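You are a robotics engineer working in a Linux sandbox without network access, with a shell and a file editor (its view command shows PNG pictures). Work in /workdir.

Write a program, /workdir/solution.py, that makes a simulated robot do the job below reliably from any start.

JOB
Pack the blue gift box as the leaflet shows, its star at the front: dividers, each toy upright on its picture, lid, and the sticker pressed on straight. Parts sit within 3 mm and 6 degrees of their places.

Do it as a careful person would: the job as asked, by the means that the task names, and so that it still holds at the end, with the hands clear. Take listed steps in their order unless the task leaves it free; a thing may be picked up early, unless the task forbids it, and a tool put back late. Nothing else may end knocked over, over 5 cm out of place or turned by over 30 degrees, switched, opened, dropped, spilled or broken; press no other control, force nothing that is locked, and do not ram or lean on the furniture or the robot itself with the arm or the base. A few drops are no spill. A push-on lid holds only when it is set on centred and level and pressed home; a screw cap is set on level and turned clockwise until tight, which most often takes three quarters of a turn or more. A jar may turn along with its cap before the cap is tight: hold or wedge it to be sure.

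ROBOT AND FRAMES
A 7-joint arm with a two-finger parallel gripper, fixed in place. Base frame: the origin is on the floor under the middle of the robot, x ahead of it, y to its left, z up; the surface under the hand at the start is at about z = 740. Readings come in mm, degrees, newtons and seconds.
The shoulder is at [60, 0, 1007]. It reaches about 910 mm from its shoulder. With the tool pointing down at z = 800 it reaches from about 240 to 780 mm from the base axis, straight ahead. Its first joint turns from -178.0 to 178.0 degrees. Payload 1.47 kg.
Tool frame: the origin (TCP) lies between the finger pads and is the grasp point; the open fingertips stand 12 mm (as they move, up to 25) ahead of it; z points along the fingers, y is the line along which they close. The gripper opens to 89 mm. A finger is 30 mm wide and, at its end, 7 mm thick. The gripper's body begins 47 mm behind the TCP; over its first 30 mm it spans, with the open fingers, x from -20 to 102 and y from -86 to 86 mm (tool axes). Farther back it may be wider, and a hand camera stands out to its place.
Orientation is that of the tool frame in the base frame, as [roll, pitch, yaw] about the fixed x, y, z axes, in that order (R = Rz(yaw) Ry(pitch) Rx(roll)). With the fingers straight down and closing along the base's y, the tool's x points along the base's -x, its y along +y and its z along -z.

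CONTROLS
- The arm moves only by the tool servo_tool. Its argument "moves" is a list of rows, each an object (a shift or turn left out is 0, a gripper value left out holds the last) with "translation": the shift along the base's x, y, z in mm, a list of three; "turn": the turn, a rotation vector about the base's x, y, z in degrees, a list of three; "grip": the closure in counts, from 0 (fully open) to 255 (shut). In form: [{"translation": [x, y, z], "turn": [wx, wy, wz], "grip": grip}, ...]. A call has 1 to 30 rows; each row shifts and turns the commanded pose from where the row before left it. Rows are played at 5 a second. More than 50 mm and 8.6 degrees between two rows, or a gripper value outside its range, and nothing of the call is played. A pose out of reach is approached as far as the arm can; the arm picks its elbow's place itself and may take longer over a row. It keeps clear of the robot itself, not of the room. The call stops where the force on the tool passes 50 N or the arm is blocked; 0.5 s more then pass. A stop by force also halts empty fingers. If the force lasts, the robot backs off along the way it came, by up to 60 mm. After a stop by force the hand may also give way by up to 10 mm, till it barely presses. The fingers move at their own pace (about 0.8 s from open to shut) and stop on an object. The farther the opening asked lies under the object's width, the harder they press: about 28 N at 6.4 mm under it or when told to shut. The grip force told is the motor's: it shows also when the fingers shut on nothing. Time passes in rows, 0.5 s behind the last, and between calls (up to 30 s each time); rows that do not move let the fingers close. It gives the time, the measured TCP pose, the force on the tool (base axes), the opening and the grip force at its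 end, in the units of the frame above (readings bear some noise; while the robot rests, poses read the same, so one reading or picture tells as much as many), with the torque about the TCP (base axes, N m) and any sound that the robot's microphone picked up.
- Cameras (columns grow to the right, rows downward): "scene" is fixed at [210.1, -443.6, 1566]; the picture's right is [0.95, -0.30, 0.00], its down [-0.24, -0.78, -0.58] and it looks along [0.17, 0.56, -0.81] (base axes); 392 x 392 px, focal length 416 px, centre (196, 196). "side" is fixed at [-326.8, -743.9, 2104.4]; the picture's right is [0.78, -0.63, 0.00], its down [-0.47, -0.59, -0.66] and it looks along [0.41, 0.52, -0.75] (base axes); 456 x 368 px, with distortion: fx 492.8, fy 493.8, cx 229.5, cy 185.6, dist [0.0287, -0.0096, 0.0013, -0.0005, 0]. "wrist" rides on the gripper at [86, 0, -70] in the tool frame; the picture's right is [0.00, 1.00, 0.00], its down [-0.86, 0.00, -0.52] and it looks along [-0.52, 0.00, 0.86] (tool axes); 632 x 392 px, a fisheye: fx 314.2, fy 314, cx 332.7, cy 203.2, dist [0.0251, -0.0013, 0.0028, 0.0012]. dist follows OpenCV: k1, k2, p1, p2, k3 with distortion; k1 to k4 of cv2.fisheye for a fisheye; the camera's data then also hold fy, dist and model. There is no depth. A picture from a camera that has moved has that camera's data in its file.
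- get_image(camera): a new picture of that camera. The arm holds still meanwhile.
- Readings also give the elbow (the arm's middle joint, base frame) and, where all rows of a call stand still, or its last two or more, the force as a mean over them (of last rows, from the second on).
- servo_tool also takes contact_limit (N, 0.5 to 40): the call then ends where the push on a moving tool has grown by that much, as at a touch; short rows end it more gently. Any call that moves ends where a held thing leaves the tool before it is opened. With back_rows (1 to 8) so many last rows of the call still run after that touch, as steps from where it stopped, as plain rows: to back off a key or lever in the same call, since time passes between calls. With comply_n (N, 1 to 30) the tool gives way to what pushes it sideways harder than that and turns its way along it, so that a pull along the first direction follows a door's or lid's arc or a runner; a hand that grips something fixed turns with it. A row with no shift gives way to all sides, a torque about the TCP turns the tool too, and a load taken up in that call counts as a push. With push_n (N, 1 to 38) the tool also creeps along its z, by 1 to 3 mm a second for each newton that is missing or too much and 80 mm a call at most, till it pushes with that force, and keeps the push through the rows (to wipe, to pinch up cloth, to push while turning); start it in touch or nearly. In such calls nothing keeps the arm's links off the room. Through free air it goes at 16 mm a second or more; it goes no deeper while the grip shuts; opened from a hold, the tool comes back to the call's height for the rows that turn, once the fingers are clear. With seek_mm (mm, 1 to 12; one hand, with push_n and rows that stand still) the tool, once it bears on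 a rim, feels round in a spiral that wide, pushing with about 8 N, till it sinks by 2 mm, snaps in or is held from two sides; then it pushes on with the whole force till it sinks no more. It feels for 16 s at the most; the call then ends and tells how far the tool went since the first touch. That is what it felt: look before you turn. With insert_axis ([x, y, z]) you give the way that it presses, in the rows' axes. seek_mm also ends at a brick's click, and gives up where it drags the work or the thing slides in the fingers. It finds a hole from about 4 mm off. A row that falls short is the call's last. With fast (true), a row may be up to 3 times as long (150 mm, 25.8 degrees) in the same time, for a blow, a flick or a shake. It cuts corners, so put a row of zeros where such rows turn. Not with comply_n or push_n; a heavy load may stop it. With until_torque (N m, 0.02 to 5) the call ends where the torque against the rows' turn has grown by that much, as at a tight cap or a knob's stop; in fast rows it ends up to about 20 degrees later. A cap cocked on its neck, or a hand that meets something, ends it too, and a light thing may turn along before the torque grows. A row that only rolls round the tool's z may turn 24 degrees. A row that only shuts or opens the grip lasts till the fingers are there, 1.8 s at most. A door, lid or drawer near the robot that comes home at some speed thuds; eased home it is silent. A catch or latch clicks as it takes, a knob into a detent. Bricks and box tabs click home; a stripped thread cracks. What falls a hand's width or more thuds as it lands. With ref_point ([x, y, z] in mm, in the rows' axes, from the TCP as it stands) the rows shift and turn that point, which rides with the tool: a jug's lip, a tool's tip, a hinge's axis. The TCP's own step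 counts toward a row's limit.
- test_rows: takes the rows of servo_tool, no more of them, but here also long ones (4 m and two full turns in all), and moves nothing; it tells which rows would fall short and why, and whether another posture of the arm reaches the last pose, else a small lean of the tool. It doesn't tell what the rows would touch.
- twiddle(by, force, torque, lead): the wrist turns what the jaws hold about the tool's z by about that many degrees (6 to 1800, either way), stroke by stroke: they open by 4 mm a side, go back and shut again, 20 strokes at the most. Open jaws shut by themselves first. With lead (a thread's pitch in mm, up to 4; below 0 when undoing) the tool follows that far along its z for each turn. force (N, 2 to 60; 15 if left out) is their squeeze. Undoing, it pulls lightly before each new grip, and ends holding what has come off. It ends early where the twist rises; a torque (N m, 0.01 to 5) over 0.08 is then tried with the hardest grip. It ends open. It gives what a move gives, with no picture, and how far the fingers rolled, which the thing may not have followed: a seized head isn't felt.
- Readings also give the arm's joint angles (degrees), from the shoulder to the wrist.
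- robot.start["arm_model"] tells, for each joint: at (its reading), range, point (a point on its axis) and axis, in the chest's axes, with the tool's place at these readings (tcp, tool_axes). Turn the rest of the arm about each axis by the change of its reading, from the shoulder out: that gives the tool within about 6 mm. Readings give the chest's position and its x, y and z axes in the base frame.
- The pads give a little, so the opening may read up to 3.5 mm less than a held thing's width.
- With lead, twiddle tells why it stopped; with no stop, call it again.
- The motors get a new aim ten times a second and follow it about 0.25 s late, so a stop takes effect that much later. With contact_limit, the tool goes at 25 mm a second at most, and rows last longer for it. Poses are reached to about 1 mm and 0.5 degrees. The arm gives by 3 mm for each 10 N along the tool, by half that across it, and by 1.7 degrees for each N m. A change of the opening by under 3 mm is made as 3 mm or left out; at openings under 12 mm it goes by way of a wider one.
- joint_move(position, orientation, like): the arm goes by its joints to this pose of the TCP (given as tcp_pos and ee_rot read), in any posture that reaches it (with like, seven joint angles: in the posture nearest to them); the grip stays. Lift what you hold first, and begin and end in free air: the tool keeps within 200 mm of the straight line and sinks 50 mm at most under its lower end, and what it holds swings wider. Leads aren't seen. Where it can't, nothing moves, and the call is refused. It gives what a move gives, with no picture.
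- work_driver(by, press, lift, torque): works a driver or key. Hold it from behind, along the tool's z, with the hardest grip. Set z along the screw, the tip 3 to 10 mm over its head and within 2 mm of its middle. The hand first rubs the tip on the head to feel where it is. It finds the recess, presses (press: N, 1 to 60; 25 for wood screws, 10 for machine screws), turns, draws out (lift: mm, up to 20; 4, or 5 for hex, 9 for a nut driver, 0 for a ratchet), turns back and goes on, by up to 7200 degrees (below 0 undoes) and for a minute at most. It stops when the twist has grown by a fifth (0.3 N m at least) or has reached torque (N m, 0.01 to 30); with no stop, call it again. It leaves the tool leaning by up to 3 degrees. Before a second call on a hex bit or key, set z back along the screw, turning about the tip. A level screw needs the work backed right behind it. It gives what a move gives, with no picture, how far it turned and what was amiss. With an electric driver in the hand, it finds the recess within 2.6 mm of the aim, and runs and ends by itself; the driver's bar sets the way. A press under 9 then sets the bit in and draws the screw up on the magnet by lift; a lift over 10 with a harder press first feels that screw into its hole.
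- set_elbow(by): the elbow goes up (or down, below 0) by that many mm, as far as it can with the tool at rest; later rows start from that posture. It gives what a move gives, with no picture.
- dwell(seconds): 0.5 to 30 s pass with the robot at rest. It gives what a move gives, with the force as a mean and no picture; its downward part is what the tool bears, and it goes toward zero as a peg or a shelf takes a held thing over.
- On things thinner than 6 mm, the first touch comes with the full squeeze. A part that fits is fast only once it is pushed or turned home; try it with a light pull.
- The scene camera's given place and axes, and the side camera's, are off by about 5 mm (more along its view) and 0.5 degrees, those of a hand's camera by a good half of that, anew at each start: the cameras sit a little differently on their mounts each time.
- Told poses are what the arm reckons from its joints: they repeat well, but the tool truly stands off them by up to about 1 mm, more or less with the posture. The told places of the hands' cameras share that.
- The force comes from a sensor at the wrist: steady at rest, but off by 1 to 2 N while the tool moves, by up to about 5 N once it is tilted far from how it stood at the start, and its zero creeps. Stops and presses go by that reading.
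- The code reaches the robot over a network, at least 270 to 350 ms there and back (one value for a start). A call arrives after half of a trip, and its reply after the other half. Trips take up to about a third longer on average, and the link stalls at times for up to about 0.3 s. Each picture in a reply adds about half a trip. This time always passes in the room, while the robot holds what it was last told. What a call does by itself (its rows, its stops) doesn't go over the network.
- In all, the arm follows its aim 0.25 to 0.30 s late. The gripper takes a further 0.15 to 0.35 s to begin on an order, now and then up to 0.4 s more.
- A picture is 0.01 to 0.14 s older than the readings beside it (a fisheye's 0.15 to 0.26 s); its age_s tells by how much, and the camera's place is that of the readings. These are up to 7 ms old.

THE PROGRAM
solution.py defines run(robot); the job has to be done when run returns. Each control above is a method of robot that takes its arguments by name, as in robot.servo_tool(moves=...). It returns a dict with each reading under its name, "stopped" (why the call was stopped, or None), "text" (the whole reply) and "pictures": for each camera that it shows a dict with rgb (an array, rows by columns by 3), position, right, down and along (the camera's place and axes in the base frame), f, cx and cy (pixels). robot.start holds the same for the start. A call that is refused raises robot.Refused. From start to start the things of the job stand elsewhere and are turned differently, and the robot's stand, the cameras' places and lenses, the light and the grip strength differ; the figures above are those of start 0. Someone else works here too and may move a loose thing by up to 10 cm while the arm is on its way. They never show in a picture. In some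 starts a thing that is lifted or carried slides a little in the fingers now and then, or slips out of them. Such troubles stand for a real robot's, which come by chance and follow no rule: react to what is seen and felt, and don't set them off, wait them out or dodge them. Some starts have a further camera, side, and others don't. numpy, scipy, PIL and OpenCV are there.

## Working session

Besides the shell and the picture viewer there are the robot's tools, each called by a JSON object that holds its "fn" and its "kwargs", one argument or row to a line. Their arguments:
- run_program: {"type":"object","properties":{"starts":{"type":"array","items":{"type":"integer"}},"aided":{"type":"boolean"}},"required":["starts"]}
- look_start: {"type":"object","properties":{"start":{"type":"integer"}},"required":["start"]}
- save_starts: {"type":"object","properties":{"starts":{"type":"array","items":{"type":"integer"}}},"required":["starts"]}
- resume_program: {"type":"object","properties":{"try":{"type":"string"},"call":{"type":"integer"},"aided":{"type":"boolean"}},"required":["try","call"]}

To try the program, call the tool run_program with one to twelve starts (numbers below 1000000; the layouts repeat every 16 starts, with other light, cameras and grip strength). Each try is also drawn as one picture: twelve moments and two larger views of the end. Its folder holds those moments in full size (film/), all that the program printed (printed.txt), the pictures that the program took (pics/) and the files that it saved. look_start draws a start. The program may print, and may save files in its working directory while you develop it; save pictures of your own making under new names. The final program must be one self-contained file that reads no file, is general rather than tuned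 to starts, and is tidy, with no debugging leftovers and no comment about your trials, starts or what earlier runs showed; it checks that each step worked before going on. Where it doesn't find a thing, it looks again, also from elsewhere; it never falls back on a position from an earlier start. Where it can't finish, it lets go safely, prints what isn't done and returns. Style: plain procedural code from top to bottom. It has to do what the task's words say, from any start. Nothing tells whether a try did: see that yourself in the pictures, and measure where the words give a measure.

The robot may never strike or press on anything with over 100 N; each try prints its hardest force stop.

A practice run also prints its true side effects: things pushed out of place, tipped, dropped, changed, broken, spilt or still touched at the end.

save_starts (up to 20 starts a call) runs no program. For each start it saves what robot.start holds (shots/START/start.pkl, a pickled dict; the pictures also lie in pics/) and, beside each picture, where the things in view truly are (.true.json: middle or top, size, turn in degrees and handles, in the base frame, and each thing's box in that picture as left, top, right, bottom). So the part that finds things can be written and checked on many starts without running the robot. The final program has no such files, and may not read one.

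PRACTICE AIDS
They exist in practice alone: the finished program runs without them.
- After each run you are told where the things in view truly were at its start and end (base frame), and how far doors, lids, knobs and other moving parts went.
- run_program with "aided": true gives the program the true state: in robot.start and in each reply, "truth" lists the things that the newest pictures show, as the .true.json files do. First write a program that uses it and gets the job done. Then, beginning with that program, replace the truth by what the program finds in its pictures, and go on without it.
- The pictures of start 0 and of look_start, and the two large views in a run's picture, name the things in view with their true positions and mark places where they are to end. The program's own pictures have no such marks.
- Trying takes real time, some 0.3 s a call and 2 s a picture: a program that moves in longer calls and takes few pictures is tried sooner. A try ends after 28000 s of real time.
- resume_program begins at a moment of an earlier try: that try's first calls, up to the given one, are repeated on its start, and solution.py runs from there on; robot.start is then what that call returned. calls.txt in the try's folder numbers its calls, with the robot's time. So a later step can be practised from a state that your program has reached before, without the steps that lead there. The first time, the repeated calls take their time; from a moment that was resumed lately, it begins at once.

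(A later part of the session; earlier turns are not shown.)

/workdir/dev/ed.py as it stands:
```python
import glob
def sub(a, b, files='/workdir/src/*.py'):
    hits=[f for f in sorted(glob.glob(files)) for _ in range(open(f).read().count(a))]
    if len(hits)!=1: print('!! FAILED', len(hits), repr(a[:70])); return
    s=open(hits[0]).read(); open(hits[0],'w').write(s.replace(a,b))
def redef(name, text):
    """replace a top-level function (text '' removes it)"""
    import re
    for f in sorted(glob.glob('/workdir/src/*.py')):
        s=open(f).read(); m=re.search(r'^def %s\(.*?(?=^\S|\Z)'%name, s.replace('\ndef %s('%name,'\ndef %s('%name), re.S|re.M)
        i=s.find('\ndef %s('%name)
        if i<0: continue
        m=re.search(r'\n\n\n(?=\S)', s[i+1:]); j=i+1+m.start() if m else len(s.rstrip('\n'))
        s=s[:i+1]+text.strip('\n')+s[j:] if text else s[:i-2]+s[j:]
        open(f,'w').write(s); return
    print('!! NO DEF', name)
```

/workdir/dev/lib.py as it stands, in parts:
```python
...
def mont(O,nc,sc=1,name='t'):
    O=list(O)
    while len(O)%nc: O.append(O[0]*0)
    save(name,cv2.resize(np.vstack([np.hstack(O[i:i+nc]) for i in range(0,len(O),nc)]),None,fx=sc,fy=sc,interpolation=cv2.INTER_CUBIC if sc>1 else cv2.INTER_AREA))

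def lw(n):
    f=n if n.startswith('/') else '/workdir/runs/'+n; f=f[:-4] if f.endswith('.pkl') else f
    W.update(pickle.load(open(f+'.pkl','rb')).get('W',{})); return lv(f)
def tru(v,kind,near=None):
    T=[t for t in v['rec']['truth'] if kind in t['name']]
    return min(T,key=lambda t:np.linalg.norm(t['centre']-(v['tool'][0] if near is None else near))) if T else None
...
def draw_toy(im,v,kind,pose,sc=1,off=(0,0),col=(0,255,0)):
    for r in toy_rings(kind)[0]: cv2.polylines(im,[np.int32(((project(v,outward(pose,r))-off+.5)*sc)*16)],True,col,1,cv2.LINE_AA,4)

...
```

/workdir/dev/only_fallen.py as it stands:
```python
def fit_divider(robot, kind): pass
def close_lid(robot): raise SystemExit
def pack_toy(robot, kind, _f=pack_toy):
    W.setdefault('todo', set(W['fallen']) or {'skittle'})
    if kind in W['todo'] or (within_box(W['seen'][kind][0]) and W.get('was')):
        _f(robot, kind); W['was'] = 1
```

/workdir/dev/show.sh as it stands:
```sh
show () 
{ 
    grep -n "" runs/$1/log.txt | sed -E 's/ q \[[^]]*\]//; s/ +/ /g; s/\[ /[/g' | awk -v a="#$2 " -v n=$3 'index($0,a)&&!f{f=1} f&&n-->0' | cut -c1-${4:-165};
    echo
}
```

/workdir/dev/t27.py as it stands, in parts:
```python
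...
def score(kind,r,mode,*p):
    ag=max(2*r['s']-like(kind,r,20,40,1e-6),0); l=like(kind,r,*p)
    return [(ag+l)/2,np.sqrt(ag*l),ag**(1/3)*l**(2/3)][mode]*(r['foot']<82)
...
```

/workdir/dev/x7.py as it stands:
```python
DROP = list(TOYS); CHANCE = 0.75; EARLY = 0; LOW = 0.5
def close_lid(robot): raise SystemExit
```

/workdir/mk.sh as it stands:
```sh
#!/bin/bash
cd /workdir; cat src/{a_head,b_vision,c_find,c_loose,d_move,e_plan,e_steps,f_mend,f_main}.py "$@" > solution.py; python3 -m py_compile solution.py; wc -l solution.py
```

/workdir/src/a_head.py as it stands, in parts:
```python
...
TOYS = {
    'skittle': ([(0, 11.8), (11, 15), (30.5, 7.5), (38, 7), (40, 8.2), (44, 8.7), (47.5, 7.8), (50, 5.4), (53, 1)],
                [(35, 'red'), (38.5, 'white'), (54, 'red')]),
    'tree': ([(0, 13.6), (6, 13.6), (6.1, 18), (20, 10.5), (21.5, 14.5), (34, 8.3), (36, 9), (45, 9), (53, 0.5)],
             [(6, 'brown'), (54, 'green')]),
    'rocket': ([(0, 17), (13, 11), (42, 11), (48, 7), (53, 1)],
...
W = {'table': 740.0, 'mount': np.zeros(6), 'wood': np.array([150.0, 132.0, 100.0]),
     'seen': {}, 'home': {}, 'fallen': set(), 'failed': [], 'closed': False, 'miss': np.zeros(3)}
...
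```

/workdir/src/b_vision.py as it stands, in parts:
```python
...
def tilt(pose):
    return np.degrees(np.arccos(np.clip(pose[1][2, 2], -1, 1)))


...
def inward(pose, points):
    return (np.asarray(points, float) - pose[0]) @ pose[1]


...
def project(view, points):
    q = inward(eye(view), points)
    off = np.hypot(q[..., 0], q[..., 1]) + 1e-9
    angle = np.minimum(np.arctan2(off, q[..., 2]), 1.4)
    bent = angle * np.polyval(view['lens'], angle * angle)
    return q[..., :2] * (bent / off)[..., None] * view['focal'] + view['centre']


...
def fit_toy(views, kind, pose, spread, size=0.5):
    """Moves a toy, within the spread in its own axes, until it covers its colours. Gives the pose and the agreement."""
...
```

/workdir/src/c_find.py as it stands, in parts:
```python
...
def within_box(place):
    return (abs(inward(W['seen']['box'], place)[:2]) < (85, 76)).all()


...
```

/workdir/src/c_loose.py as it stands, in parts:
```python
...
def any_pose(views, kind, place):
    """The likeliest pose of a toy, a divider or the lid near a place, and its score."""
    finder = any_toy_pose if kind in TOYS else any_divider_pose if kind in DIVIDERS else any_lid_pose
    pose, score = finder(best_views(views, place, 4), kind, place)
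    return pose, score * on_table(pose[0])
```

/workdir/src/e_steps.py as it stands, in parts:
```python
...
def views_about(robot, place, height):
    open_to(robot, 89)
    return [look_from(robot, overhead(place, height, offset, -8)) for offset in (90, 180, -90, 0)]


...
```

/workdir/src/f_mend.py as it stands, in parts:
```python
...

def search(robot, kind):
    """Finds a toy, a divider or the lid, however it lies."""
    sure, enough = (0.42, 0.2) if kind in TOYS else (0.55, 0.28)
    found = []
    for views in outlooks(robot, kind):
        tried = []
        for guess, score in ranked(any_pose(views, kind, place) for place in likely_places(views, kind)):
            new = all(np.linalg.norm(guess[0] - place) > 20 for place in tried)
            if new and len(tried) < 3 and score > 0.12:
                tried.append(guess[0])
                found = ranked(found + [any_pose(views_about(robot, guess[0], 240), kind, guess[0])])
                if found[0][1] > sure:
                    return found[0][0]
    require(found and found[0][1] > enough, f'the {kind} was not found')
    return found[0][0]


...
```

{"fn": "resume_program", "kwargs": {
  "try": "051_start275",
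  "call": 345,
  "aided": true
}}

```text
start 275: the program ran to its end; ended at 1350 s after 248 calls; force stops 0; side effects: none; picture: runs/056_start275/film.png
truly, at the start (base frame, mm): toy gift box middle [274.0, 552.0, 771.0], turned -44.0 degrees; long divider middle [35.0, 600.0, 763.0], turned -54.0 degrees; short divider middle [8.0, 580.0, 763.0], turned -54.0 degrees; long divider middle [90.0, 640.0, 763.0], turned -54.0 degrees; short divider middle [63.0, 620.0, 763.0], turned -54.0 degrees; wooden skittle middle [88.0, 474.0, 766.0], turned -151.0 degrees; wooden tree middle [351.0, 375.0, 766.0], turned -34.0 degrees; wooden rocket middle [452.0, 528.0, 766.0], turned -142.0 degrees; wooden bell middle [353.0, 205.0, 766.0], turned -49.0 degrees; wooden lighthouse middle [502.0, 358.0, 766.0], turned -20.0 degrees; wooden toadstool middle [255.0, 393.0, 766.0], turned 73.0 degrees; wooden drum middle [288.0, 307.0, 763.0], turned 162.0 degrees; wooden cupcake middle [136.0, 429.0, 766.0], turned -145.0 degrees; wooden tower middle [451.0, 428.0, 766.0], turned -115.0 degrees; ribboned lid middle [136.0, 779.0, 762.0], turned -45.0 degrees; gift sticker middle [562.0, 447.0, 816.0], turned -44.0 degrees
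truly, at the end (base frame, mm): toy gift box middle [280.0, 570.0, 771.0], turned -43.0 degrees; long divider middle [263.0, 552.0, 762.0], turned -43.0 degrees; short divider middle [260.0, 589.0, 762.0], turned -133.0 degrees; long divider middle [297.0, 588.0, 762.0], turned -43.0 degrees; short divider middle [300.0, 552.0, 762.0], turned -133.0 degrees; wooden skittle middle [88.0, 474.0, 766.0], turned -151.0 degrees; wooden tree middle [311.0, 614.0, 768.0], turned -140.0 degrees; wooden rocket middle [354.0, 567.0, 770.0], turned -161.0 degrees; wooden bell middle [353.0, 205.0, 766.0], turned -49.0 degrees; wooden lighthouse middle [502.0, 358.0, 766.0], turned -20.0 degrees; wooden toadstool middle [255.0, 393.0, 766.0], turned 73.0 degrees; wooden drum middle [288.0, 307.0, 763.0], turned 162.0 degrees; wooden cupcake middle [136.0, 429.0, 766.0], turned -145.0 degrees; wooden tower middle [451.0, 428.0, 766.0], turned -115.0 degrees; ribboned lid middle [136.0, 779.0, 762.0], turned -45.0 degrees; gift sticker middle [562.0, 447.0, 816.0], turned -44.0 degrees
S 31 tree box z30 t61 e2 t63
 H c-7 o36 lean13 z-0.5
 N c0.1 o23 lean22 tip29 skew4
T 38 the fingers met something at the tree
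S 71 tree box z30 t61 e2 t63
 H c-7 o36 lean13 z-0.5
 N c0.2 o24 lean16 tip32 skew8
! 76 grip<seize<take None 803 1: the held thing left the too
T 76 the fingers missed the tree
S 113 tree box z31 t61 e2 t64
 H c-7 o36 lean13 z-0.5
 N c0.5 o29 lean35 tip27 skew17
T 120 the fingers met something at the tree
S 155 tree box z30 t61 e2 t64
 H c-7 o36 lean13 z-0.5
 N c0.3 o29 lean43 tip28 skew16
T 162 the fingers met something at the tree
S 197 tree box z30 t61 e2 t64
 H c-7 o36 lean13 z-0.5
 N c0.0 o22 lean17 tip31 skew1
T 204 the fingers met something at the tree
S 237 tree box z30 t62 e2 t64
 H c-7 o36 lean13 z-0.5
 N c0.1 o29 lean29 tip28 skew26
T 245 the fingers missed the tree
Not done: toys, lid, sticker, because the fingers missed the tree.
cpu 202 pics 55
```

{"fn": "resume_program", "kwargs": {
  "try": "050_start270",
  "call": 704,
  "aided": true
}}

```text
start 270: the program ran to its end; ended at 2120 s after 246 calls; force stops 0; side effects: none; picture: runs/057_start270/film.png
truly, at the start (base frame, mm): toy gift box middle [298.0, 489.0, 771.0], turned -41.0 degrees; long divider middle [55.0, 587.0, 763.0], turned -32.0 degrees; short divider middle [37.0, 558.0, 763.0], turned -32.0 degrees; long divider middle [92.0, 645.0, 763.0], turned -32.0 degrees; short divider middle [74.0, 616.0, 763.0], turned -32.0 degrees; wooden skittle middle [422.0, 397.0, 766.0], turned -39.0 degrees; wooden tree middle [459.0, 341.0, 766.0], turned 148.0 degrees; wooden rocket middle [509.0, 492.0, 766.0], turned 171.0 degrees; wooden bell middle [391.0, 183.0, 766.0], turned -98.0 degrees; wooden lighthouse middle [237.0, 621.0, 766.0], turned 168.0 degrees; wooden toadstool middle [351.0, 327.0, 766.0], turned 36.0 degrees; wooden drum middle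 [561.0, 178.0, 763.0], turned -159.0 degrees; wooden cupcake middle [440.0, 547.0, 766.0], turned 68.0 degrees; wooden tower middle [201.0, 388.0, 766.0], turned 18.0 degrees; ribboned lid middle [171.0, 744.0, 762.0], turned -45.0 degrees; gift sticker middle [567.0, 399.0, 816.0], turned -68.0 degrees
truly, at the end (base frame, mm): toy gift box middle [301.0, 501.0, 771.0], turned -40.0 degrees; long divider middle [316.0, 520.0, 762.0], turned -40.0 degrees; short divider middle [322.0, 483.0, 762.0], turned -130.0 degrees; long divider middle [285.0, 483.0, 762.0], turned -40.0 degrees; short divider middle [279.0, 519.0, 762.0], turned -130.0 degrees; wooden skittle middle [326.0, 528.0, 780.0], turned -5.0 degrees; wooden tree middle [343.0, 538.0, 771.0], turned -121.0 degrees; wooden rocket middle [374.0, 503.0, 770.0], turned 77.0 degrees; wooden bell middle [391.0, 183.0, 766.0], turned -98.0 degrees; wooden lighthouse middle [237.0, 621.0, 766.0], turned 168.0 degrees; wooden toadstool middle [351.0, 327.0, 766.0], turned 36.0 degrees; wooden drum middle [561.0, 178.0, 763.0], turned -159.0 degrees; wooden cupcake middle [440.0, 547.0, 766.0], turned 68.0 degrees; wooden tower middle [201.0, 388.0, 766.0], turned 18.0 degrees; ribboned lid middle [171.0, 744.0, 762.0], turned -45.0 degrees; gift sticker middle [567.0, 399.0, 816.0], turned -68.0 degrees
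S 31 skittle box z42 t77 e2 t75
 H c-4 o31 lean17 z-0.5
 N c2.8 o21 lean1 tip43 skew1
T 38 the fingers met something at the skittle
S 72 skittle box z41 t78 e1 t77
 H c-3 o31 lean8 z-0.3
 N c2.6 o21 lean1 tip43 skew0
T 79 the fingers met something at the skittle
S 113 skittle box z42 t80 e2 t78
 H c-4 o31 lean20 z-0.5
 N c2.8 o21 lean21 tip40 skew8
T 120 the fingers met something at the skittle
S 154 skittle box z42 t81 e2 t79
 H c-5 o31 lean21 z-0.5
 N c2.1 o21 lean24 tip39 skew6
T 161 the fingers met something at the skittle
S 195 skittle box z42 t83 e1 t80
 H c-3 o31 lean3 z-0.2
 N c2.0 o21 lean46 tip39 skew4
T 202 the fingers met something at the skittle
S 236 skittle box z40 t81 e1 t79
 H c-3 o31 lean1 z-0.2
 N c1.0 o21 lean41 tip39 skew4
T 243 the fingers met something at the skittle
Not done: toys, lid, sticker, because the fingers met something at the skittle.
cpu 224 pics 54
```

```bash
cd /workdir; source dev/show.sh; for c in 31 72 113; do show 057_start270 $c 10 170 | tail -5; done; cd dev; cat > t55.py <<'E'
from t32 import *
run,k,kind=sys.argv[1],int(sys.argv[2]),sys.argv[3]
V=[lw(f'{run}/p{j:03d}') for j in range(k,k+4)]; t=tru(V[-1],kind); print(t)
P,s=any_pose(V,kind,np.array(t['centre'])); print(P[0],tilt(P),s); box=W['seen']['box']
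print(inward(box,P[0]),box[1].T@P[1][:,2])
for n in TOYS:
    u=tru(V[-1],n)
    if u and within_box(np.array(u['centre'])): print(n,inward(box,u['centre']),u['tilt'],inward(box,W['seen'][n][0]))
O=[]
for pose in (None,P):
  for v in V:
    c=project(v,P[0]); x,y=np.clip(c-[65,65],0,[632-130,392-130]).astype(int)
    im=cv2.resize(np.uint8(np.clip(v['raw'][y:y+130,x:x+130]*1.3,0,255)),None,fx=3,fy=3,interpolation=cv2.INTER_CUBIC)
    if pose: draw_toy(im,v,kind,pose,3,(x,y),(255,0,255))
    O.append(im)
mont(O,4,1)
E
python3 t55.py 057_start270 5 skittle
```

```text
54: #36 1561s move<seize<take [339.0, 512.0, 853.1] F [-1.0, -1.1, -0.3] w 20.8
55: #37 1564s seize<take<shift_toy [340.9, 512.4, 819.5] F [-0.8, -1.1, 0.1] w 20.8 STOP 10: the force on the tool changed b
56: #38 1566s move<seize<take [337.8, 511.9, 853.1] F [-0.7, -1.2, -0.4] w 20.8
57:TROUBLE the fingers met something at the skittle

113: #77 1672s move<seize<take [340.4, 512.0, 853.9] F [-1.1, -1.1, -0.2] w 21.2
114: #78 1675s seize<take<shift_toy [340.6, 512.3, 818.9] F [-1.1, -1.4, 0.3] w 21.2 STOP 10: the force on the tool changed b
115: #79 1677s move<seize<take [339.9, 510.4, 851.9] F [-1.0, -1.1, -0.1] w 21.2
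116:TROUBLE the fingers met something at the skittle

172: #118 1781s move<seize<take [334.1, 529.9, 851.9] F [-0.8, -1.3, -0.8] w 20.8
173: #119 1784s seize<take<shift_toy [339.9, 519.4, 822.1] F [-0.9, -1.4, 0.4] w 20.8 STOP 9: the force on the tool changed by
174: #120 1785s move<seize<take [333.8, 530.2, 852.1] F [-0.9, -1.1, -0.7] w 20.8
175:TROUBLE the fingers met something at the skittle

{'name': 'wooden skittle', 'centre': [326.0, 527.0, 781.0], 'size': [30.0, 30.0, 53.0], 'yaw': -27.0, 'tilt': 75, 'foot_top_z': [758.0, 804.0]}
[326.68 528.2  781.76] 77.00505902314954 0.9067433213717638
[ 2.2  36.86 41.76] [ 0.95 -0.22  0.22]
skittle [ 2.45 35.5  41.  ] 75 [-37.76  44.89  26.  ]
tree [ 9.18 54.04 31.  ] 3 [-0.7  49.06 30.  ]
rocket [55.37 46.8  30.  ] 0 [54.89 49.79 30.  ]
```

View /workdir/v/t.png

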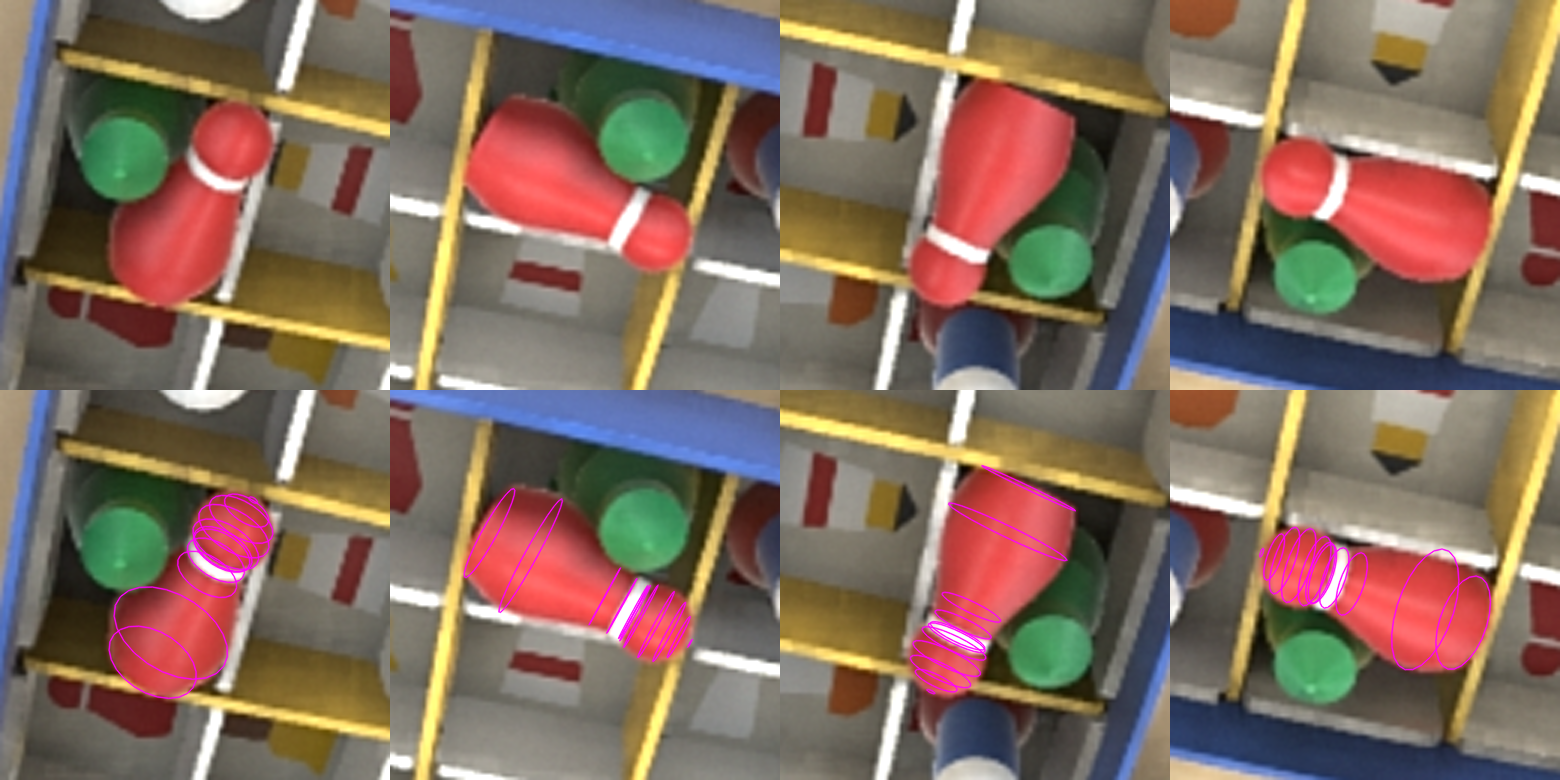

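```bash
cd /workdir/dev; python3 - <<'E'
from ed import *
sub('''def search(robot, kind):''','''def close_up(robot, kind, place):
    """The likeliest pose of a thing near a place, and its score. Toys that it has pushed aside there are noted too."""
    views = views_about(robot, place, 240)
    for name, pose in W['seen'].items():
        if name in TOYS and name not in W['fallen'] and np.linalg.norm(pose[0] - place) < 70:
            pushed, agreement = fit_toy(views, name, pose, (15, 15, 0, 0, 0, 0))
            W['seen'][name] = pushed if agreement > 0.2 else pose
    return any_pose(views, kind, place)


def search(robot, kind):''')
sub("[any_pose(views_about(robot, guess[0], 240), kind, guess[0])]","[close_up(robot, kind, guess[0])]")
E
cat > t58.py <<'E'
from t32 import *
for run,k in (('057_start270',5),('054_start274',5),('052_start272',5),('055_start275',5)):
    V=[lw(f'{run}/p{j:03d}') for j in range(k,k+4)]
    for n,pose in W['seen'].items():
        if n in TOYS and within_box(pose[0]) and n not in W['fallen']:
            P,q=fit_toy(V,n,pose,(15,15,0,0,0,0)); t=tru(V[-1],n); print(run,n,round(q,2),t and (P[0]-t['centre'],pose[0]-t['centre']))
E
python3 t58.py; cd ..; ./mk.sh dev/res.py dev/only_fallen.py dev/dbg.py
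```

```text
057_start270 tree 0.2 (array([ 2.88,  0.56, -1.  ]), array([-10.79,   2.46,  -1.  ]))
057_start270 rocket 0.44 (array([ 0.96,  1.14, -0.  ]), array([ 1.53,  2.61, -0.  ]))
054_start274 tree 0.21 (array([-0.38,  0.14, -0.9 ]), array([-0.57, -0.02, -0.9 ]))
054_start274 rocket 0.31 (array([0.3, 0.9, 0.1]), array([0.27, 0.55, 0.1 ]))
052_start272 tree 0.73 (array([-0.12, -0.71, -0.5 ]), array([-0.4 , -0.22, -0.5 ]))
052_start272 rocket 0.38 (array([-0.61, -1.18, -0.5 ]), array([-0.63, -0.68, -0.5 ]))
055_start275 rocket 0.46 (array([-0.27, -0.94, -0.8 ]), array([-1.16, -0.81, -0.8 ]))
2023 solution.py
```

{"fn": "resume_program", "kwargs": {
  "try": "050_start270",
  "call": 704,
  "aided": true
}}

```text
start 270: the program ran to its end; ended at 1919 s after 203 calls; force stops 0; side effects: none; picture: runs/058_start270/film.png
truly, at the start (base frame, mm): toy gift box middle [298.0, 489.0, 771.0], turned -41.0 degrees; long divider middle [55.0, 587.0, 763.0], turned -32.0 degrees; short divider middle [37.0, 558.0, 763.0], turned -32.0 degrees; long divider middle [92.0, 645.0, 763.0], turned -32.0 degrees; short divider middle [74.0, 616.0, 763.0], turned -32.0 degrees; wooden skittle middle [422.0, 397.0, 766.0], turned -39.0 degrees; wooden tree middle [459.0, 341.0, 766.0], turned 148.0 degrees; wooden rocket middle [509.0, 492.0, 766.0], turned 171.0 degrees; wooden bell middle [391.0, 183.0, 766.0], turned -98.0 degrees; wooden lighthouse middle [237.0, 621.0, 766.0], turned 168.0 degrees; wooden toadstool middle [351.0, 327.0, 766.0], turned 36.0 degrees; wooden drum middle [561.0, 178.0, 763.0], turned -159.0 degrees; wooden cupcake middle [440.0, 547.0, 766.0], turned 68.0 degrees; wooden tower middle [201.0, 388.0, 766.0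], turned 18.0 degrees; ribboned lid middle [171.0, 744.0, 762.0], turned -45.0 degrees; gift sticker middle [567.0, 399.0, 816.0], turned -68.0 degrees
truly, at the end (base frame, mm): toy gift box middle [300.0, 499.0, 771.0], turned -40.0 degrees; long divider middle [315.0, 518.0, 762.0], turned -40.0 degrees; short divider middle [321.0, 481.0, 762.0], turned -130.0 degrees; long divider middle [284.0, 481.0, 762.0], turned -40.0 degrees; short divider middle [279.0, 517.0, 762.0], turned -130.0 degrees; wooden skittle middle [289.0, 573.0, 770.0], turned 94.0 degrees; wooden tree middle [332.0, 537.0, 770.0], turned -120.0 degrees; wooden rocket middle [373.0, 501.0, 770.0], turned 77.0 degrees; wooden bell middle [391.0, 183.0, 766.0], turned -98.0 degrees; wooden lighthouse middle [237.0, 621.0, 766.0], turned 168.0 degrees; wooden toadstool middle [351.0, 327.0, 766.0], turned 36.0 degrees; wooden drum middle [561.0, 178.0, 763.0], turned -159.0 degrees; wooden cupcake middle [440.0, 547.0, 766.0], turned 68.0 degrees; wooden tower middle [201.0, 388.0, 766.0], turned 18.0 degrees; ribboned lid middle [171.0, 744.0, 762.0], turned -45.0 degrees; gift sticker middle [567.0, 399.0, 816.0], turned -68.0 degrees
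S 31 skittle box z42 t77 e2 t75
 H c-5 o31 lean22 z-0.5
 N c3.2 o59 lean1 tip43 skew77
S 80 skittle  z12 t102 e1 t100
 H c14 o35 lean54 z-0.6
S 129 skittle  z27 t0 e2 t0
A skittle 2.6/2.6
T 153 the skittle is not on its picture
A skittle 2.7/2.6
toys skit 0.7/0.7 rock 1.5/1.7 tree 0.4/0.7 table 740.0
cpu 112 pics 39
```

```bash
cd /workdir/dev; python3 - <<'E'
from ed import *
sub("pushed if agreement > 0.2 else pose","pushed if agreement > 0.1 else pose")
E
cd ..; ./mk.sh dev/drop.py dev/x7.py dev/dbg.py
```

```text
2044 solution.py
```

{"fn": "run_program", "kwargs": {
  "starts": [276,277,278,279,280,281],
  "aided": true
}}

```text
start 276: the program ran to its end; ended at 1791 s after 843 calls; force stops 0; side effects: none; picture: runs/059_start276/film.png
truly, at the start (base frame, mm): toy gift box middle [227.0, 522.0, 771.0], turned -51.0 degrees; long divider middle [-33.0, 567.0, 763.0], turned -40.0 degrees; short divider middle [-55.0, 541.0, 763.0], turned -40.0 degrees; long divider middle [11.0, 619.0, 763.0], turned -40.0 degrees; short divider middle [-11.0, 593.0, 763.0], turned -40.0 degrees; wooden skittle middle [398.0, 259.0, 766.0], turned 41.0 degrees; wooden tree middle [201.0, 360.0, 766.0], turned 143.0 degrees; wooden rocket middle [337.0, 158.0, 766.0], turned -87.0 degrees; wooden bell middle [121.0, 334.0, 766.0], turned -147.0 degrees; wooden lighthouse middle [333.0, 437.0, 766.0], turned -168.0 degrees; wooden toadstool middle [560.0, 287.0, 766.0], turned -120.0 degrees; wooden drum middle [97.0, 414.0, 763.0], turned 8.0 degrees; wooden cupcake middle [402.0, 525.0, 766.0], turned -117.0 degrees; wooden tower middle [209.0, 270.0, 766.0], turned 5.0 degrees; ribboned lid middle [106.0, 723.0, 762.0], turned -127.0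 degrees; gift sticker middle [482.0, 404.0, 816.0], turned -51.0 degrees
truly, at the end (base frame, mm): toy gift box middle [222.0, 521.0, 771.0], turned -51.0 degrees; long divider middle [241.0, 536.0, 762.0], turned -51.0 degrees; short divider middle [239.0, 499.0, 762.0], turned -141.0 degrees; long divider middle [203.0, 505.0, 762.0], turned -51.0 degrees; short divider middle [204.0, 542.0, 762.0], turned -141.0 degrees; wooden skittle middle [227.0, 595.0, 770.0], turned -38.0 degrees; wooden tree middle [261.0, 552.0, 770.0], turned 112.0 degrees; wooden rocket middle [296.0, 510.0, 770.0], turned 99.0 degrees; wooden bell middle [187.0, 564.0, 770.0], turned -104.0 degrees; wooden lighthouse middle [222.0, 520.0, 770.0], turned 175.0 degrees; wooden toadstool middle [257.0, 478.0, 770.0], turned -17.0 degrees; wooden drum middle [97.0, 414.0, 763.0], turned 8.0 degrees; wooden cupcake middle [185.0, 488.0, 762.0], turned -139.0 degrees; wooden tower middle [218.0, 447.0, 770.0], turned -92.0 degrees; ribboned lid middle [106.0, 723.0, 762.0], turned -127.0 degrees; gift sticker middle [482.0, 404.0, 816.0], turned -51.0 degrees
DROP rocket 0.74
T 188 the rocket slipped out of the fingers
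S 222 rocket  z26 t0 e1 t0
DROP skittle 0.96
T 283 the skittle slipped out of the fingers
S 316 skittle box z30 t8 e2 t0
S 399 lighthouse  z26 t0 e1 t0
DROP tower 0.97
T 462 the tower slipped out of the fingers
S 495 tower box z46 t64 e0 t64
 H c-0 o35 lean19 z-0.6
 N c4.6 o32 lean0 tip44 skew0
S 544 tower  z14 t93 e1 t93
 H c61 o42 lean43 z-0.6
S 593 tower  z26 t0 e1 t0
DROP cupcake 0.98
T 631 the cupcake slipped out of the fingers
S 664 cupcake box z23 t79 e1 t77
 H c-7 o42 lean1 z-0.2
 N c0.8 o32 lean19 tip28 skew38
T 671 the fingers met something at the cupcake
S 705 cupcake box z23 t81 e2 t77
 H c-8 o42 lean1 z-0.2
 N c1.6 o30 lean21 tip29 skew38
T 713 the fingers missed the cupcake
S 748 cupcake box z22 t82 e1 t79
 H c-8 o42 lean2 z-0.2
 N c0.1 o33 lean35 tip29 skew28
T 755 the fingers missed the cupcake
S 790 cupcake box z22 t81 e1 t77
 H c-7 o42 lean1 z-0.2
 N c0.2 o31 lean24 tip31 skew23
T 797 the fingers met something at the cupcake
S 831 cupcake box z22 t79 e1 t77
 H c-8 o42 lean1 z-0.2
 N c0.4 o31 lean42 tip31 skew36
T 838 the fingers missed the cupcake
Not done: toys, lid, sticker, because the fingers missed the cupcake.
cpu 376 pics 151

start 277: the program ran to its end; ended at 1759 s after 888 calls; force stops 0; side effects: none; picture: runs/059_start277/film.png
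truly, at the start (base frame, mm): toy gift box middle [467.0, 298.0, 771.0], turned 27.0 degrees; long divider middle [336.0, 545.0, 763.0], turned -82.0 degrees; short divider middle [303.0, 541.0, 763.0], turned -82.0 degrees; long divider middle [404.0, 555.0, 763.0], turned -82.0 degrees; short divider middle [370.0, 550.0, 763.0], turned -82.0 degrees; wooden skittle middle [311.0, 49.0, 766.0], turned -20.0 degrees; wooden tree middle [563.0, 131.0, 766.0], turned 25.0 degrees; wooden rocket middle [424.0, -237.0, 766.0], turned 57.0 degrees; wooden bell middle [440.0, -128.0, 766.0], turned 49.0 degrees; wooden lighthouse middle [408.0, -48.0, 766.0], turned -63.0 degrees; wooden toadstool middle [353.0, -79.0, 766.0], turned 5.0 degrees; wooden drum middle [401.0, 49.0, 763.0], turned 157.0 degrees; wooden cupcake middle [302.0, 319.0, 766.0], turned 172.0 degrees; wooden tower middle [611.0, -121.0, 766.0], turned -111.0 degrees; ribboned lid middle [550.0, 531.0, 762.0], turned 85.0 degrees; gift sticker middle [509.0, 1.0, 816.0], turned -77.0 degrees
truly, at the end (base frame, mm): toy gift box middle [469.0, 301.0, 771.0], turned 27.0 degrees; long divider middle [480.0, 279.0, 762.0], turned -153.0 degrees; short divider middle [493.0, 313.0, 762.0], turned -63.0 degrees; long divider middle [458.0, 322.0, 762.0], turned -153.0 degrees; short divider middle [445.0, 288.0, 762.0], turned -63.0 degrees; wooden skittle middle [396.0, 320.0, 770.0], turned 45.0 degrees; wooden tree middle [446.0, 344.0, 770.0], turned 129.0 degrees; wooden rocket middle [496.0, 369.0, 770.0], turned -84.0 degrees; wooden bell middle [421.0, 275.0, 770.0], turned -31.0 degrees; wooden lighthouse middle [469.0, 300.0, 770.0], turned 131.0 degrees; wooden toadstool middle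 [518.0, 327.0, 770.0], turned 51.0 degrees; wooden drum middle [442.0, 232.0, 767.0], turned -143.0 degrees; wooden cupcake middle [491.0, 258.0, 770.0], turned -106.0 degrees; wooden tower middle [541.0, 282.0, 770.0], turned 1.0 degrees; ribboned lid middle [550.0, 531.0, 762.0], turned 85.0 degrees; gift sticker middle [509.0, 1.0, 816.0], turned -77.0 degrees
DROP rocket 1.0
T 188 the rocket slipped out of the fingers
S 222 rocket box z90 t1 e2 t0
! 235 carry<carry<travel rocket 949 1: the held thing left the too
T 235 the rocket slipped out of the fingers
S 268 rocket box z30 t1 e1 t0
A rocket 7.9/7.7
 H c-0 o29 lean40 z-0.8
 N c3.1 o26 lean7 tip41 skew1
T 288 the rocket stood too close to something
S 322 rocket  z27 t0 e1 t0
DROP skittle 0.83
T 383 the skittle slipped out of the fingers
S 417 skittle box z31 t9 e2 t0
A lighthouse 3.1/3.6
T 486 the lighthouse is not on its picture
A lighthouse 3.0/3.6
A lighthouse 1.8/1.4
DROP bell 0.84
T 524 the bell slipped out of the fingers
S 557 bell box z32 t2 e2 t0
A bell 6.6/6.3
DROP tower 0.87
T 596 the tower slipped out of the fingers
S 630 tower box z30 t6 e2 t0
DROP cupcake 0.89
T 669 the cupcake slipped out of the fingers
S 703 cupcake box z31 t0 e2 t0
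A cupcake 6.4/7.1
DROP drum 0.64
T 740 the drum slipped out of the fingers
S 774 drum  z16 t90 e3 t90
 H c10 o43 lean40 z-0.6
S 823 drum  z26 t0 e4 t0
toys rock 1.3/1.3 tree 0.9/1.2 skit 0.4/1.1 toad 0.6/0.9 ligh 0.6/1.0 bell 1.2/1.8 towe 0.5/0.1 cupc 1.0/1.2 drum 1.3/0.3 table 740.5
cpu 314 pics 156

start 278: the program ran to its end; ended at 2381 s after 1122 calls; force stops 0; side effects: none; picture: runs/059_start278/film.png
truly, at the start (base frame, mm): toy gift box middle [519.0, 231.0, 771.0], turned 179.0 degrees; long divider middle [394.0, 547.0, 763.0], turned -96.0 degrees; short divider middle [360.0, 551.0, 763.0], turned -96.0 degrees; long divider middle [462.0, 540.0, 763.0], turned -96.0 degrees; short divider middle [428.0, 543.0, 763.0], turned -96.0 degrees; wooden skittle middle [498.0, 92.0, 766.0], turned 59.0 degrees; wooden tree middle [448.0, -113.0, 766.0], turned 117.0 degrees; wooden rocket middle [654.0, 242.0, 766.0], turned -61.0 degrees; wooden bell middle [366.0, 169.0, 766.0], turned -152.0 degrees; wooden lighthouse middle [625.0, -72.0, 766.0], turned -131.0 degrees; wooden toadstool middle [388.0, 339.0, 766.0], turned 131.0 degrees; wooden drum middle [418.0, 33.0, 763.0], turned 119.0 degrees; wooden cupcake middle [529.0, 372.0, 766.0], turned 85.0 degrees; wooden tower middle [355.0, 37.0, 766.0], turned 40.0 degrees; ribboned lid middle [592.0, 531.0, 762.0], turned -87.0 degrees; gift sticker middle [621.0, 28.0, 816.0], turned -88.0 degrees
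truly, at the end (base frame, mm): toy gift box middle [525.0, 232.0, 771.0], turned 180.0 degrees; long divider middle [524.0, 207.0, 762.0], turned 180.0 degrees; short divider middle [497.0, 232.0, 762.0], turned -90.0 degrees; long divider middle [524.0, 256.0, 762.0], turned 180.0 degrees; short divider middle [552.0, 232.0, 762.0], turned -90.0 degrees; wooden skittle middle [580.0, 183.0, 770.0], turned 145.0 degrees; wooden tree middle [524.0, 182.0, 770.0], turned -45.0 degrees; wooden rocket middle [469.0, 181.0, 770.0], turned 177.0 degrees; wooden bell middle [580.0, 232.0, 770.0], turned -5.0 degrees; wooden lighthouse middle [524.0, 231.0, 770.0], turned 50.0 degrees; wooden toadstool middle [470.0, 232.0, 770.0], turned 66.0 degrees; wooden drum middle [579.0, 281.0, 767.0], turned -140.0 degrees; wooden cupcake middle [524.0, 281.0, 770.0], turned 130.0 degrees; wooden tower middle [469.0, 282.0, 770.0], turned 161.0 degrees; ribboned lid middle [592.0, 531.0, 762.0], turned -87.0 degrees; gift sticker middle [621.0, 28.0, 816.0], turned -88.0 degrees
DROP rocket 0.58
T 186 the rocket slipped out of the fingers
S 220 rocket box z31 t1 e1 t0
DROP tree 0.65
T 258 the tree slipped out of the fingers
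S 292 tree  z14 t101 e1 t103
 H c12 o35 lean1 z0.2
S 341 tree  z13 t100 e1 t102
 H c48 o35 lean50 z-0.6
S 391 tree  z26 t0 e2 t0
DROP skittle 0.61
T 429 the skittle slipped out of the fingers
S 462 skittle box z32 t5 e2 t0
A skittle 3.4/3.5
DROP toadstool 0.81
T 499 the toadstool slipped out of the fingers
S 532 toadstool box z35 t19 e5 t0
A toadstool 4.2/4.9
DROP lighthouse 0.83
T 569 the lighthouse slipped out of the fingers
S 736 lighthouse box z32 t1 e2 t0
DROP bell 0.95
T 774 the bell slipped out of the fingers
S 807 bell box z35 t53 e1 t55
 H c-2 o27 lean3 z-0.6
 N c3.4 o17 lean0 tip43 skew3
S 856 bell  z28 t0 e2 t0
DROP tower 0.97
T 896 the tower slipped out of the fingers
S 930 tower box z30 t5 e2 t0
DROP drum 0.89
T 990 the drum slipped out of the fingers
S 1024 drum box z48 t63 e3 t62
 H c4 o36 lean13 z-0.5
S 1073 drum  z28 t0 e4 t0
toys rock 1.2/1.6 tree 0.8/1.2 skit 0.4/0.7 toad 0.7/0.5 ligh 1.2/1.4 bell 0.2/0.5 towe 0.4/0.7 cupc 0.5/1.0 drum 1.5/1.5 table 739.7
cpu 483 pics 214

start 279: the program ran to its end; ended at 926 s after 405 calls; force stops 0; side effects: none; picture: runs/059_start279/film.png
truly, at the start (base frame, mm): toy gift box middle [441.0, 265.0, 771.0], turned -88.0 degrees; long divider middle [349.0, 466.0, 763.0], turned -86.0 degrees; short divider middle [315.0, 463.0, 763.0], turned -86.0 degrees; long divider middle [417.0, 471.0, 763.0], turned -86.0 degrees; short divider middle [383.0, 469.0, 763.0], turned -86.0 degrees; wooden skittle middle [601.0, 231.0, 766.0], turned 126.0 degrees; wooden tree middle [465.0, -116.0, 766.0], turned -129.0 degrees; wooden rocket middle [516.0, 64.0, 766.0], turned 150.0 degrees; wooden bell middle [306.0, 191.0, 766.0], turned -13.0 degrees; wooden lighthouse middle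 [372.0, 31.0, 766.0], turned 98.0 degrees; wooden toadstool middle [366.0, 131.0, 766.0], turned -144.0 degrees; wooden drum middle [436.0, 102.0, 763.0], turned -82.0 degrees; wooden cupcake middle [376.0, -34.0, 766.0], turned 170.0 degrees; wooden tower middle [512.0, -15.0, 766.0], turned -24.0 degrees; ribboned lid middle [545.0, 536.0, 762.0], turned -97.0 degrees; gift sticker middle [565.0, -20.0, 816.0], turned -85.0 degrees
truly, at the end (base frame, mm): toy gift box middle [458.0, 272.0, 771.0], turned -87.0 degrees; long divider middle [483.0, 274.0, 762.0], turned -87.0 degrees; short divider middle [460.0, 245.0, 762.0], turned -177.0 degrees; long divider middle [434.0, 271.0, 762.0], turned -87.0 degrees; short divider middle [457.0, 300.0, 762.0], turned -177.0 degrees; wooden skittle middle [601.0, 231.0, 766.0], turned 126.0 degrees; wooden tree middle [465.0, -116.0, 766.0], turned -129.0 degrees; wooden rocket middle [516.0, 219.0, 777.0], turned 175.0 degrees; wooden bell middle [306.0, 191.0, 766.0], turned -13.0 degrees; wooden lighthouse middle [372.0, 31.0, 766.0], turned 98.0 degrees; wooden toadstool middle [366.0, 131.0, 766.0], turned -144.0 degrees; wooden drum middle [436.0, 102.0, 763.0], turned -82.0 degrees; wooden cupcake middle [376.0, -34.0, 766.0], turned 170.0 degrees; wooden tower middle [512.0, -15.0, 766.0], turned -24.0 degrees; ribboned lid middle [545.0, 536.0, 762.0], turned -97.0 degrees; gift sticker middle [565.0, -20.0, 816.0], turned -85.0 degrees
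! 86 move<lift<take front divider 819 4: the held thing left the too
T 86 the front divider slipped out of the fingers
DROP rocket 0.94
T 198 the rocket slipped out of the fingers
S 231 rocket box z37 t75 e1 t75
 H c-4 o29 lean20 z-0.5
 N c1.6 o26 lean23 tip30 skew0
T 238 the fingers met something at the rocket
S 272 rocket box z37 t75 e1 t74
 H c-4 o29 lean25 z-0.6
 N c2.4 o26 lean21 tip30 skew0
T 279 the fingers met something at the rocket
S 313 rocket box z37 t74 e1 t74
 H c-4 o29 lean24 z-0.6
 N c2.3 o26 lean25 tip28 skew0
T 320 the fingers met something at the rocket
S 354 rocket box z37 t74 e0 t73
 H c-4 o29 lean24 z-0.6
 N c2.2 o26 lean26 tip30 skew1
T 361 the fingers met something at the rocket
S 395 rocket box z37 t73 e1 t73
 H c-4 o29 lean19 z-0.5
 N c1.1 o26 lean17 tip32 skew2
T 402 the fingers met something at the rocket
Not done: toys, lid, sticker, because the fingers met something at the rocket.
cpu 219 pics 72

start 280: the program ran to its end; ended at 2197 s after 1047 calls; force stops 0; side effects: none; picture: runs/059_start280/film.png
truly, at the start (base frame, mm): toy gift box middle [502.0, 278.0, 771.0], turned -96.0 degrees; long divider middle [330.0, 536.0, 763.0], turned -82.0 degrees; short divider middle [296.0, 531.0, 763.0], turned -82.0 degrees; long divider middle [397.0, 546.0, 763.0], turned -82.0 degrees; short divider middle [363.0, 541.0, 763.0], turned -82.0 degrees; wooden skittle middle [600.0, 86.0, 766.0], turned -174.0 degrees; wooden tree middle [313.0, 152.0, 766.0], turned 140.0 degrees; wooden rocket middle [316.0, 354.0, 766.0], turned -98.0 degrees; wooden bell middle [395.0, 46.0, 766.0], turned 126.0 degrees; wooden lighthouse middle [490.0, -126.0, 766.0], turned 26.0 degrees; wooden toadstool middle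 [308.0, 216.0, 766.0], turned -3.0 degrees; wooden drum middle [351.0, -74.0, 763.0], turned 168.0 degrees; wooden cupcake middle [348.0, -203.0, 766.0], turned -98.0 degrees; wooden tower middle [506.0, 94.0, 766.0], turned 84.0 degrees; ribboned lid middle [530.0, 542.0, 762.0], turned -92.0 degrees; gift sticker middle [593.0, -28.0, 816.0], turned -97.0 degrees
truly, at the end (base frame, mm): toy gift box middle [508.0, 283.0, 771.0], turned -95.0 degrees; long divider middle [532.0, 281.0, 762.0], turned -95.0 degrees; short divider middle [510.0, 311.0, 762.0], turned 175.0 degrees; long divider middle [484.0, 285.0, 762.0], turned -95.0 degrees; short divider middle [506.0, 256.0, 762.0], turned 175.0 degrees; wooden skittle middle [561.0, 334.0, 770.0], turned -85.0 degrees; wooden tree middle [556.0, 281.0, 770.0], turned 111.0 degrees; wooden rocket middle [553.0, 225.0, 770.0], turned 180.0 degrees; wooden bell middle [512.0, 339.0, 770.0], turned 91.0 degrees; wooden lighthouse middle [509.0, 284.0, 770.0], turned 36.0 degrees; wooden toadstool middle [503.0, 227.0, 770.0], turned -5.0 degrees; wooden drum middle [461.0, 342.0, 767.0], turned -177.0 degrees; wooden cupcake middle [459.0, 287.0, 770.0], turned -68.0 degrees; wooden tower middle [454.0, 231.0, 770.0], turned 91.0 degrees; ribboned lid middle [530.0, 542.0, 762.0], turned -92.0 degrees; gift sticker middle [593.0, -28.0, 816.0], turned -97.0 degrees
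DROP rocket 0.72
T 188 the rocket slipped out of the fingers
S 221 rocket box z67 t0 e1 t0
DROP skittle 0.64
T 282 the skittle slipped out of the fingers
S 315 skittle box z31 t12 e5 t0
A skittle 7.8/8.7
 H c1 o24 lean40 z-0.8
 N c4.1 o21 lean2 tip43 skew0
T 335 the skittle stood too close to something
S 369 skittle  z28 t0 e2 t0
DROP toadstool 0.6
T 407 the toadstool slipped out of the fingers
S 440 toadstool box z36 t36 e7 t0
 H c-1 o46 lean6 z-0.9
 N c2.8 o36 lean4 tip40 skew0
T 452 the arm fell short
S 492 toadstool box z36 t38 e6 t4
 H c0 o39 lean12 z-0.9
 N c2.3 o36 lean8 tip37 skew2
S 542 toadstool  z16 t84 e2 t85
 H c53 o46 lean36 z-0.6
S 591 toadstool  z28 t1 e2 t0
DROP lighthouse 0.96
T 629 the lighthouse slipped out of the fingers
S 662 lighthouse box z34 t46 e0 t45
 H c-2 o30 lean4 z-0.6
 N c3.5 o23 lean3 tip43 skew1
S 711 lighthouse  z28 t0 e1 t0
DROP bell 0.74
T 749 the bell slipped out of the fingers
S 782 bell box z27 t154 e3 t150
 H c-2 o51 lean14 z0.9
 N c4.3 o41 lean0 tip44 skew0
S 831 bell  z12 t102 e2 t103
 H c9 o39 lean52 z-0.6
S 880 bell  z28 t0 e2 t0
DROP tower 0.76
T 920 the tower slipped out of the fingers
S 953 tower box z30 t4 e2 t0
A tower 7.7/7.4
A drum 1.7/1.8
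A tree 2.2/2.2
A lighthouse 1.9/1.4
toys rock 1.4/1.0 tree 2.2/2.2 skit 0.6/0.8 toad 0.3/1.1 ligh 1.9/1.4 bell 0.5/0.7 towe 0.8/0.6 cupc 0.7/0.5 drum 1.5/1.8 table 739.4
cpu 460 pics 186

start 281: the program ran to its end; ended at 1732 s after 761 calls; force stops 0; side effects: none; picture: runs/059_start281/film.png
truly, at the start (base frame, mm): toy gift box middle [493.0, 156.0, 771.0], turned -84.0 degrees; long divider middle [333.0, 381.0, 763.0], turned -91.0 degrees; short divider middle [299.0, 382.0, 763.0], turned -91.0 degrees; long divider middle [401.0, 380.0, 763.0], turned -91.0 degrees; short divider middle [367.0, 381.0, 763.0], turned -91.0 degrees; wooden skittle middle [318.0, -296.0, 766.0], turned 100.0 degrees; wooden tree middle [405.0, -73.0, 766.0], turned -85.0 degrees; wooden rocket middle [362.0, 241.0, 766.0], turned 109.0 degrees; wooden bell middle [313.0, 168.0, 766.0], turned 150.0 degrees; wooden lighthouse middle [592.0, 294.0, 766.0], turned 68.0 degrees; wooden toadstool middle [491.0, -67.0, 766.0], turned 15.0 degrees; wooden drum middle [585.0, -16.0, 763.0], turned 92.0 degrees; wooden cupcake middle [356.0, 13.0, 766.0], turned 94.0 degrees; wooden tower middle [296.0, -159.0, 766.0], turned -63.0 degrees; ribboned lid middle [520.0, 432.0, 762.0], turned 92.0 degrees; gift sticker middle [538.0, -145.0, 816.0], turned -82.0 degrees
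truly, at the end (base frame, mm): toy gift box middle [514.0, 173.0, 771.0], turned -91.0 degrees; long divider middle [538.0, 173.0, 762.0], turned 89.0 degrees; short divider middle [515.0, 201.0, 762.0], turned 179.0 degrees; long divider middle [490.0, 174.0, 762.0], turned -91.0 degrees; short divider middle [514.0, 145.0, 762.0], turned 179.0 degrees; wooden skittle middle [318.0, -296.0, 766.0], turned 100.0 degrees; wooden tree middle [558.0, 168.0, 757.0], turned -25.0 degrees; wooden rocket middle [563.0, 116.0, 770.0], turned 154.0 degrees; wooden bell middle [313.0, 168.0, 766.0], turned 150.0 degrees; wooden lighthouse middle [592.0, 294.0, 766.0], turned 68.0 degrees; wooden toadstool middle [491.0, -67.0, 766.0], turned 15.0 degrees; wooden drum middle [585.0, -16.0, 763.0], turned 92.0 degrees; wooden cupcake middle [356.0, 13.0, 766.0], turned 94.0 degrees; wooden tower middle [296.0, -159.0, 766.0], turned -63.0 degrees; ribboned lid middle [520.0, 432.0, 762.0], turned 92.0 degrees; gift sticker middle [538.0, -145.0, 816.0], turned -82.0 degrees
! 56 carry<carry<travel back divider 880 13: the held thing left the to
T 56 the back divider slipped out of the fingers
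S 95 back divider box z61 t30 e1 t30
 H c29 o16 lean30 z-1.0
  put_back 104 
! 122 carry<carry<travel back divider 879 12: the held thing left the to
T 122 the back divider slipped out of the fingers
S 161 back divider box z49 t91 e2 t91
 H c13 o46 lean30 z-0.0
  lay_on_rim 170 T 174 the back divider slipped out of the fingers
S 213 back divider box z64 t90 e2 t90
 H c11 o26 lean47 z-1.0
  put_back 222 
DROP rocket 0.63
T 378 the rocket slipped out of the fingers
S 411 rocket box z27 t146 e2 t145
 H c-4 o29 lean6 z0.8
 N c4.2 o38 lean0 tip44 skew0
S 460 rocket  z13 t97 e2 t98
 H c12 o36 lean47 z-0.6
S 509 rocket  z27 t0 e1 t0
DROP tree 0.98
T 547 the tree slipped out of the fingers
S 580 tree box z31 t59 e1 t61
 H c-8 o35 lean1 z-0.5
 N c0.4 o22 lean2 tip40 skew1
T 588 the fingers missed the tree
S 621 tree box z28 t71 e2 t72
 H c-6 o36 lean9 z-0.2
 N c0.2 o30 lean32 tip27 skew17
! 629 move<lift<take tree 813 3: the held thing left the too
T 629 the tree slipped out of the fingers
S 664 tree box z27 t75 e2 t75
 H c-6 o36 lean5 z-0.2
 N c0.5 o30 lean32 tip28 skew20
! 672 move<lift<take tree 812 3: the held thing left the too
T 672 the tree slipped out of the fingers
S 707 tree box z26 t79 e2 t79
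 H c-6 o36 lean1 z-0.2
 N c0.6 o30 lean32 tip27 skew19
! 715 move<lift<take tree 812 3: the held thing left the too
T 715 the tree slipped out of the fingers
S 750 tree box z17 t101 e1 t103
 H c-8 o42 lean11 z-0.0
 N c1.5 o26 lean15 tip28 skew37
T 757 the fingers met something at the tree
Not done: toys, lid, sticker, because the fingers met something at the tree.
cpu 416 pics 138
```

```bash
cd /workdir; source dev/show.sh; for c in 231 272 313; do show 059_start279 $c 10 170 | tail -7|grep -E "seize<take"; done; grep -E "^#(231|664|580|440) " runs/059_start2{79,76,81,80}/log.txt; cd dev; cat > t55.py <<'E'
from t32 import *
O=[]
for a in sys.argv[1:]:
  run,k,kind=a.split('/'); k=int(k)
  V=[lw(f'{run}/p{j:03d}') for j in range(k-3,k+1)]; t=tru(V[-1],kind)
  P,s=any_pose(V,kind,np.array(t['centre'])); box=W['seen']['box']
  print(run,kind,inward(box,P[0]),box[1].T@P[1][:,2],round(tilt(P)),round(s,2),'true',inward(box,t['centre']),t['tilt'])
  for i,v in enumerate(V):
    c=project(v,P[0]); x,y=np.clip(c-[55,55],0,[632-110,392-110]).astype(int)
    im=cv2.resize(np.uint8(np.clip(v['raw'][y:y+110,x:x+110]*1.3,0,255)),None,fx=3,fy=3,interpolation=cv2.INTER_CUBIC)
    if i>1: draw_toy(im,v,kind,P,3,(x,y),(255,0,255))
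    O.append(im)
mont(O,4,1)
E
```

```text
327: #236 479s move<seize<take [480.8, 205.4, 843.3] F [-0.2, -0.2, -0.5] w 26.5
328: #237 482s seize<take<take [495.9, 210.8, 806.7] F [-0.1, 0.1, 0.8] w 26.5 STOP 10: the force on the tool changed b
329: #238 484s move<seize<take [479.9, 206.3, 841.7] F [-0.6, -0.3, -0.4] w 26.5
388: #277 591s move<seize<take [484.0, 213.1, 844.0] F [-0.1, 0.2, -0.1] w 26.0
389: #278 594s seize<take<take [499.0, 213.7, 806.1] F [-0.5, -0.4, 0.9] w 26.0 STOP 11: the force on the tool changed b
390: #279 596s move<seize<take [482.4, 212.7, 842.1] F [-0.3, -0.2, 0.2] w 26.0
449: #318 697s move<seize<take [484.9, 225.9, 842.3] F [-0.2, 0.2, 0.6] w 26.0
450: #319 700s seize<take<take [500.9, 217.2, 805.9] F [-0.5, 0.4, 1.6] w 26.0 STOP 11: the force on the tool changed b
451: #320 702s move<seize<take [484.3, 227.0, 842.0] F [-0.8, 0.4, -0.1] w 26.0
runs/059_start279/log.txt:#231 p035 views_about<close_up<search 
runs/059_start276/log.txt:#664 p114 views_about<close_up<search 
runs/059_start281/log.txt:#580 p098 views_about<close_up<search 
runs/059_start281/log.txt:#664 p117 views_about<close_up<search 
runs/059_start280/log.txt:#440 p074 views_about<close_up<search 
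```

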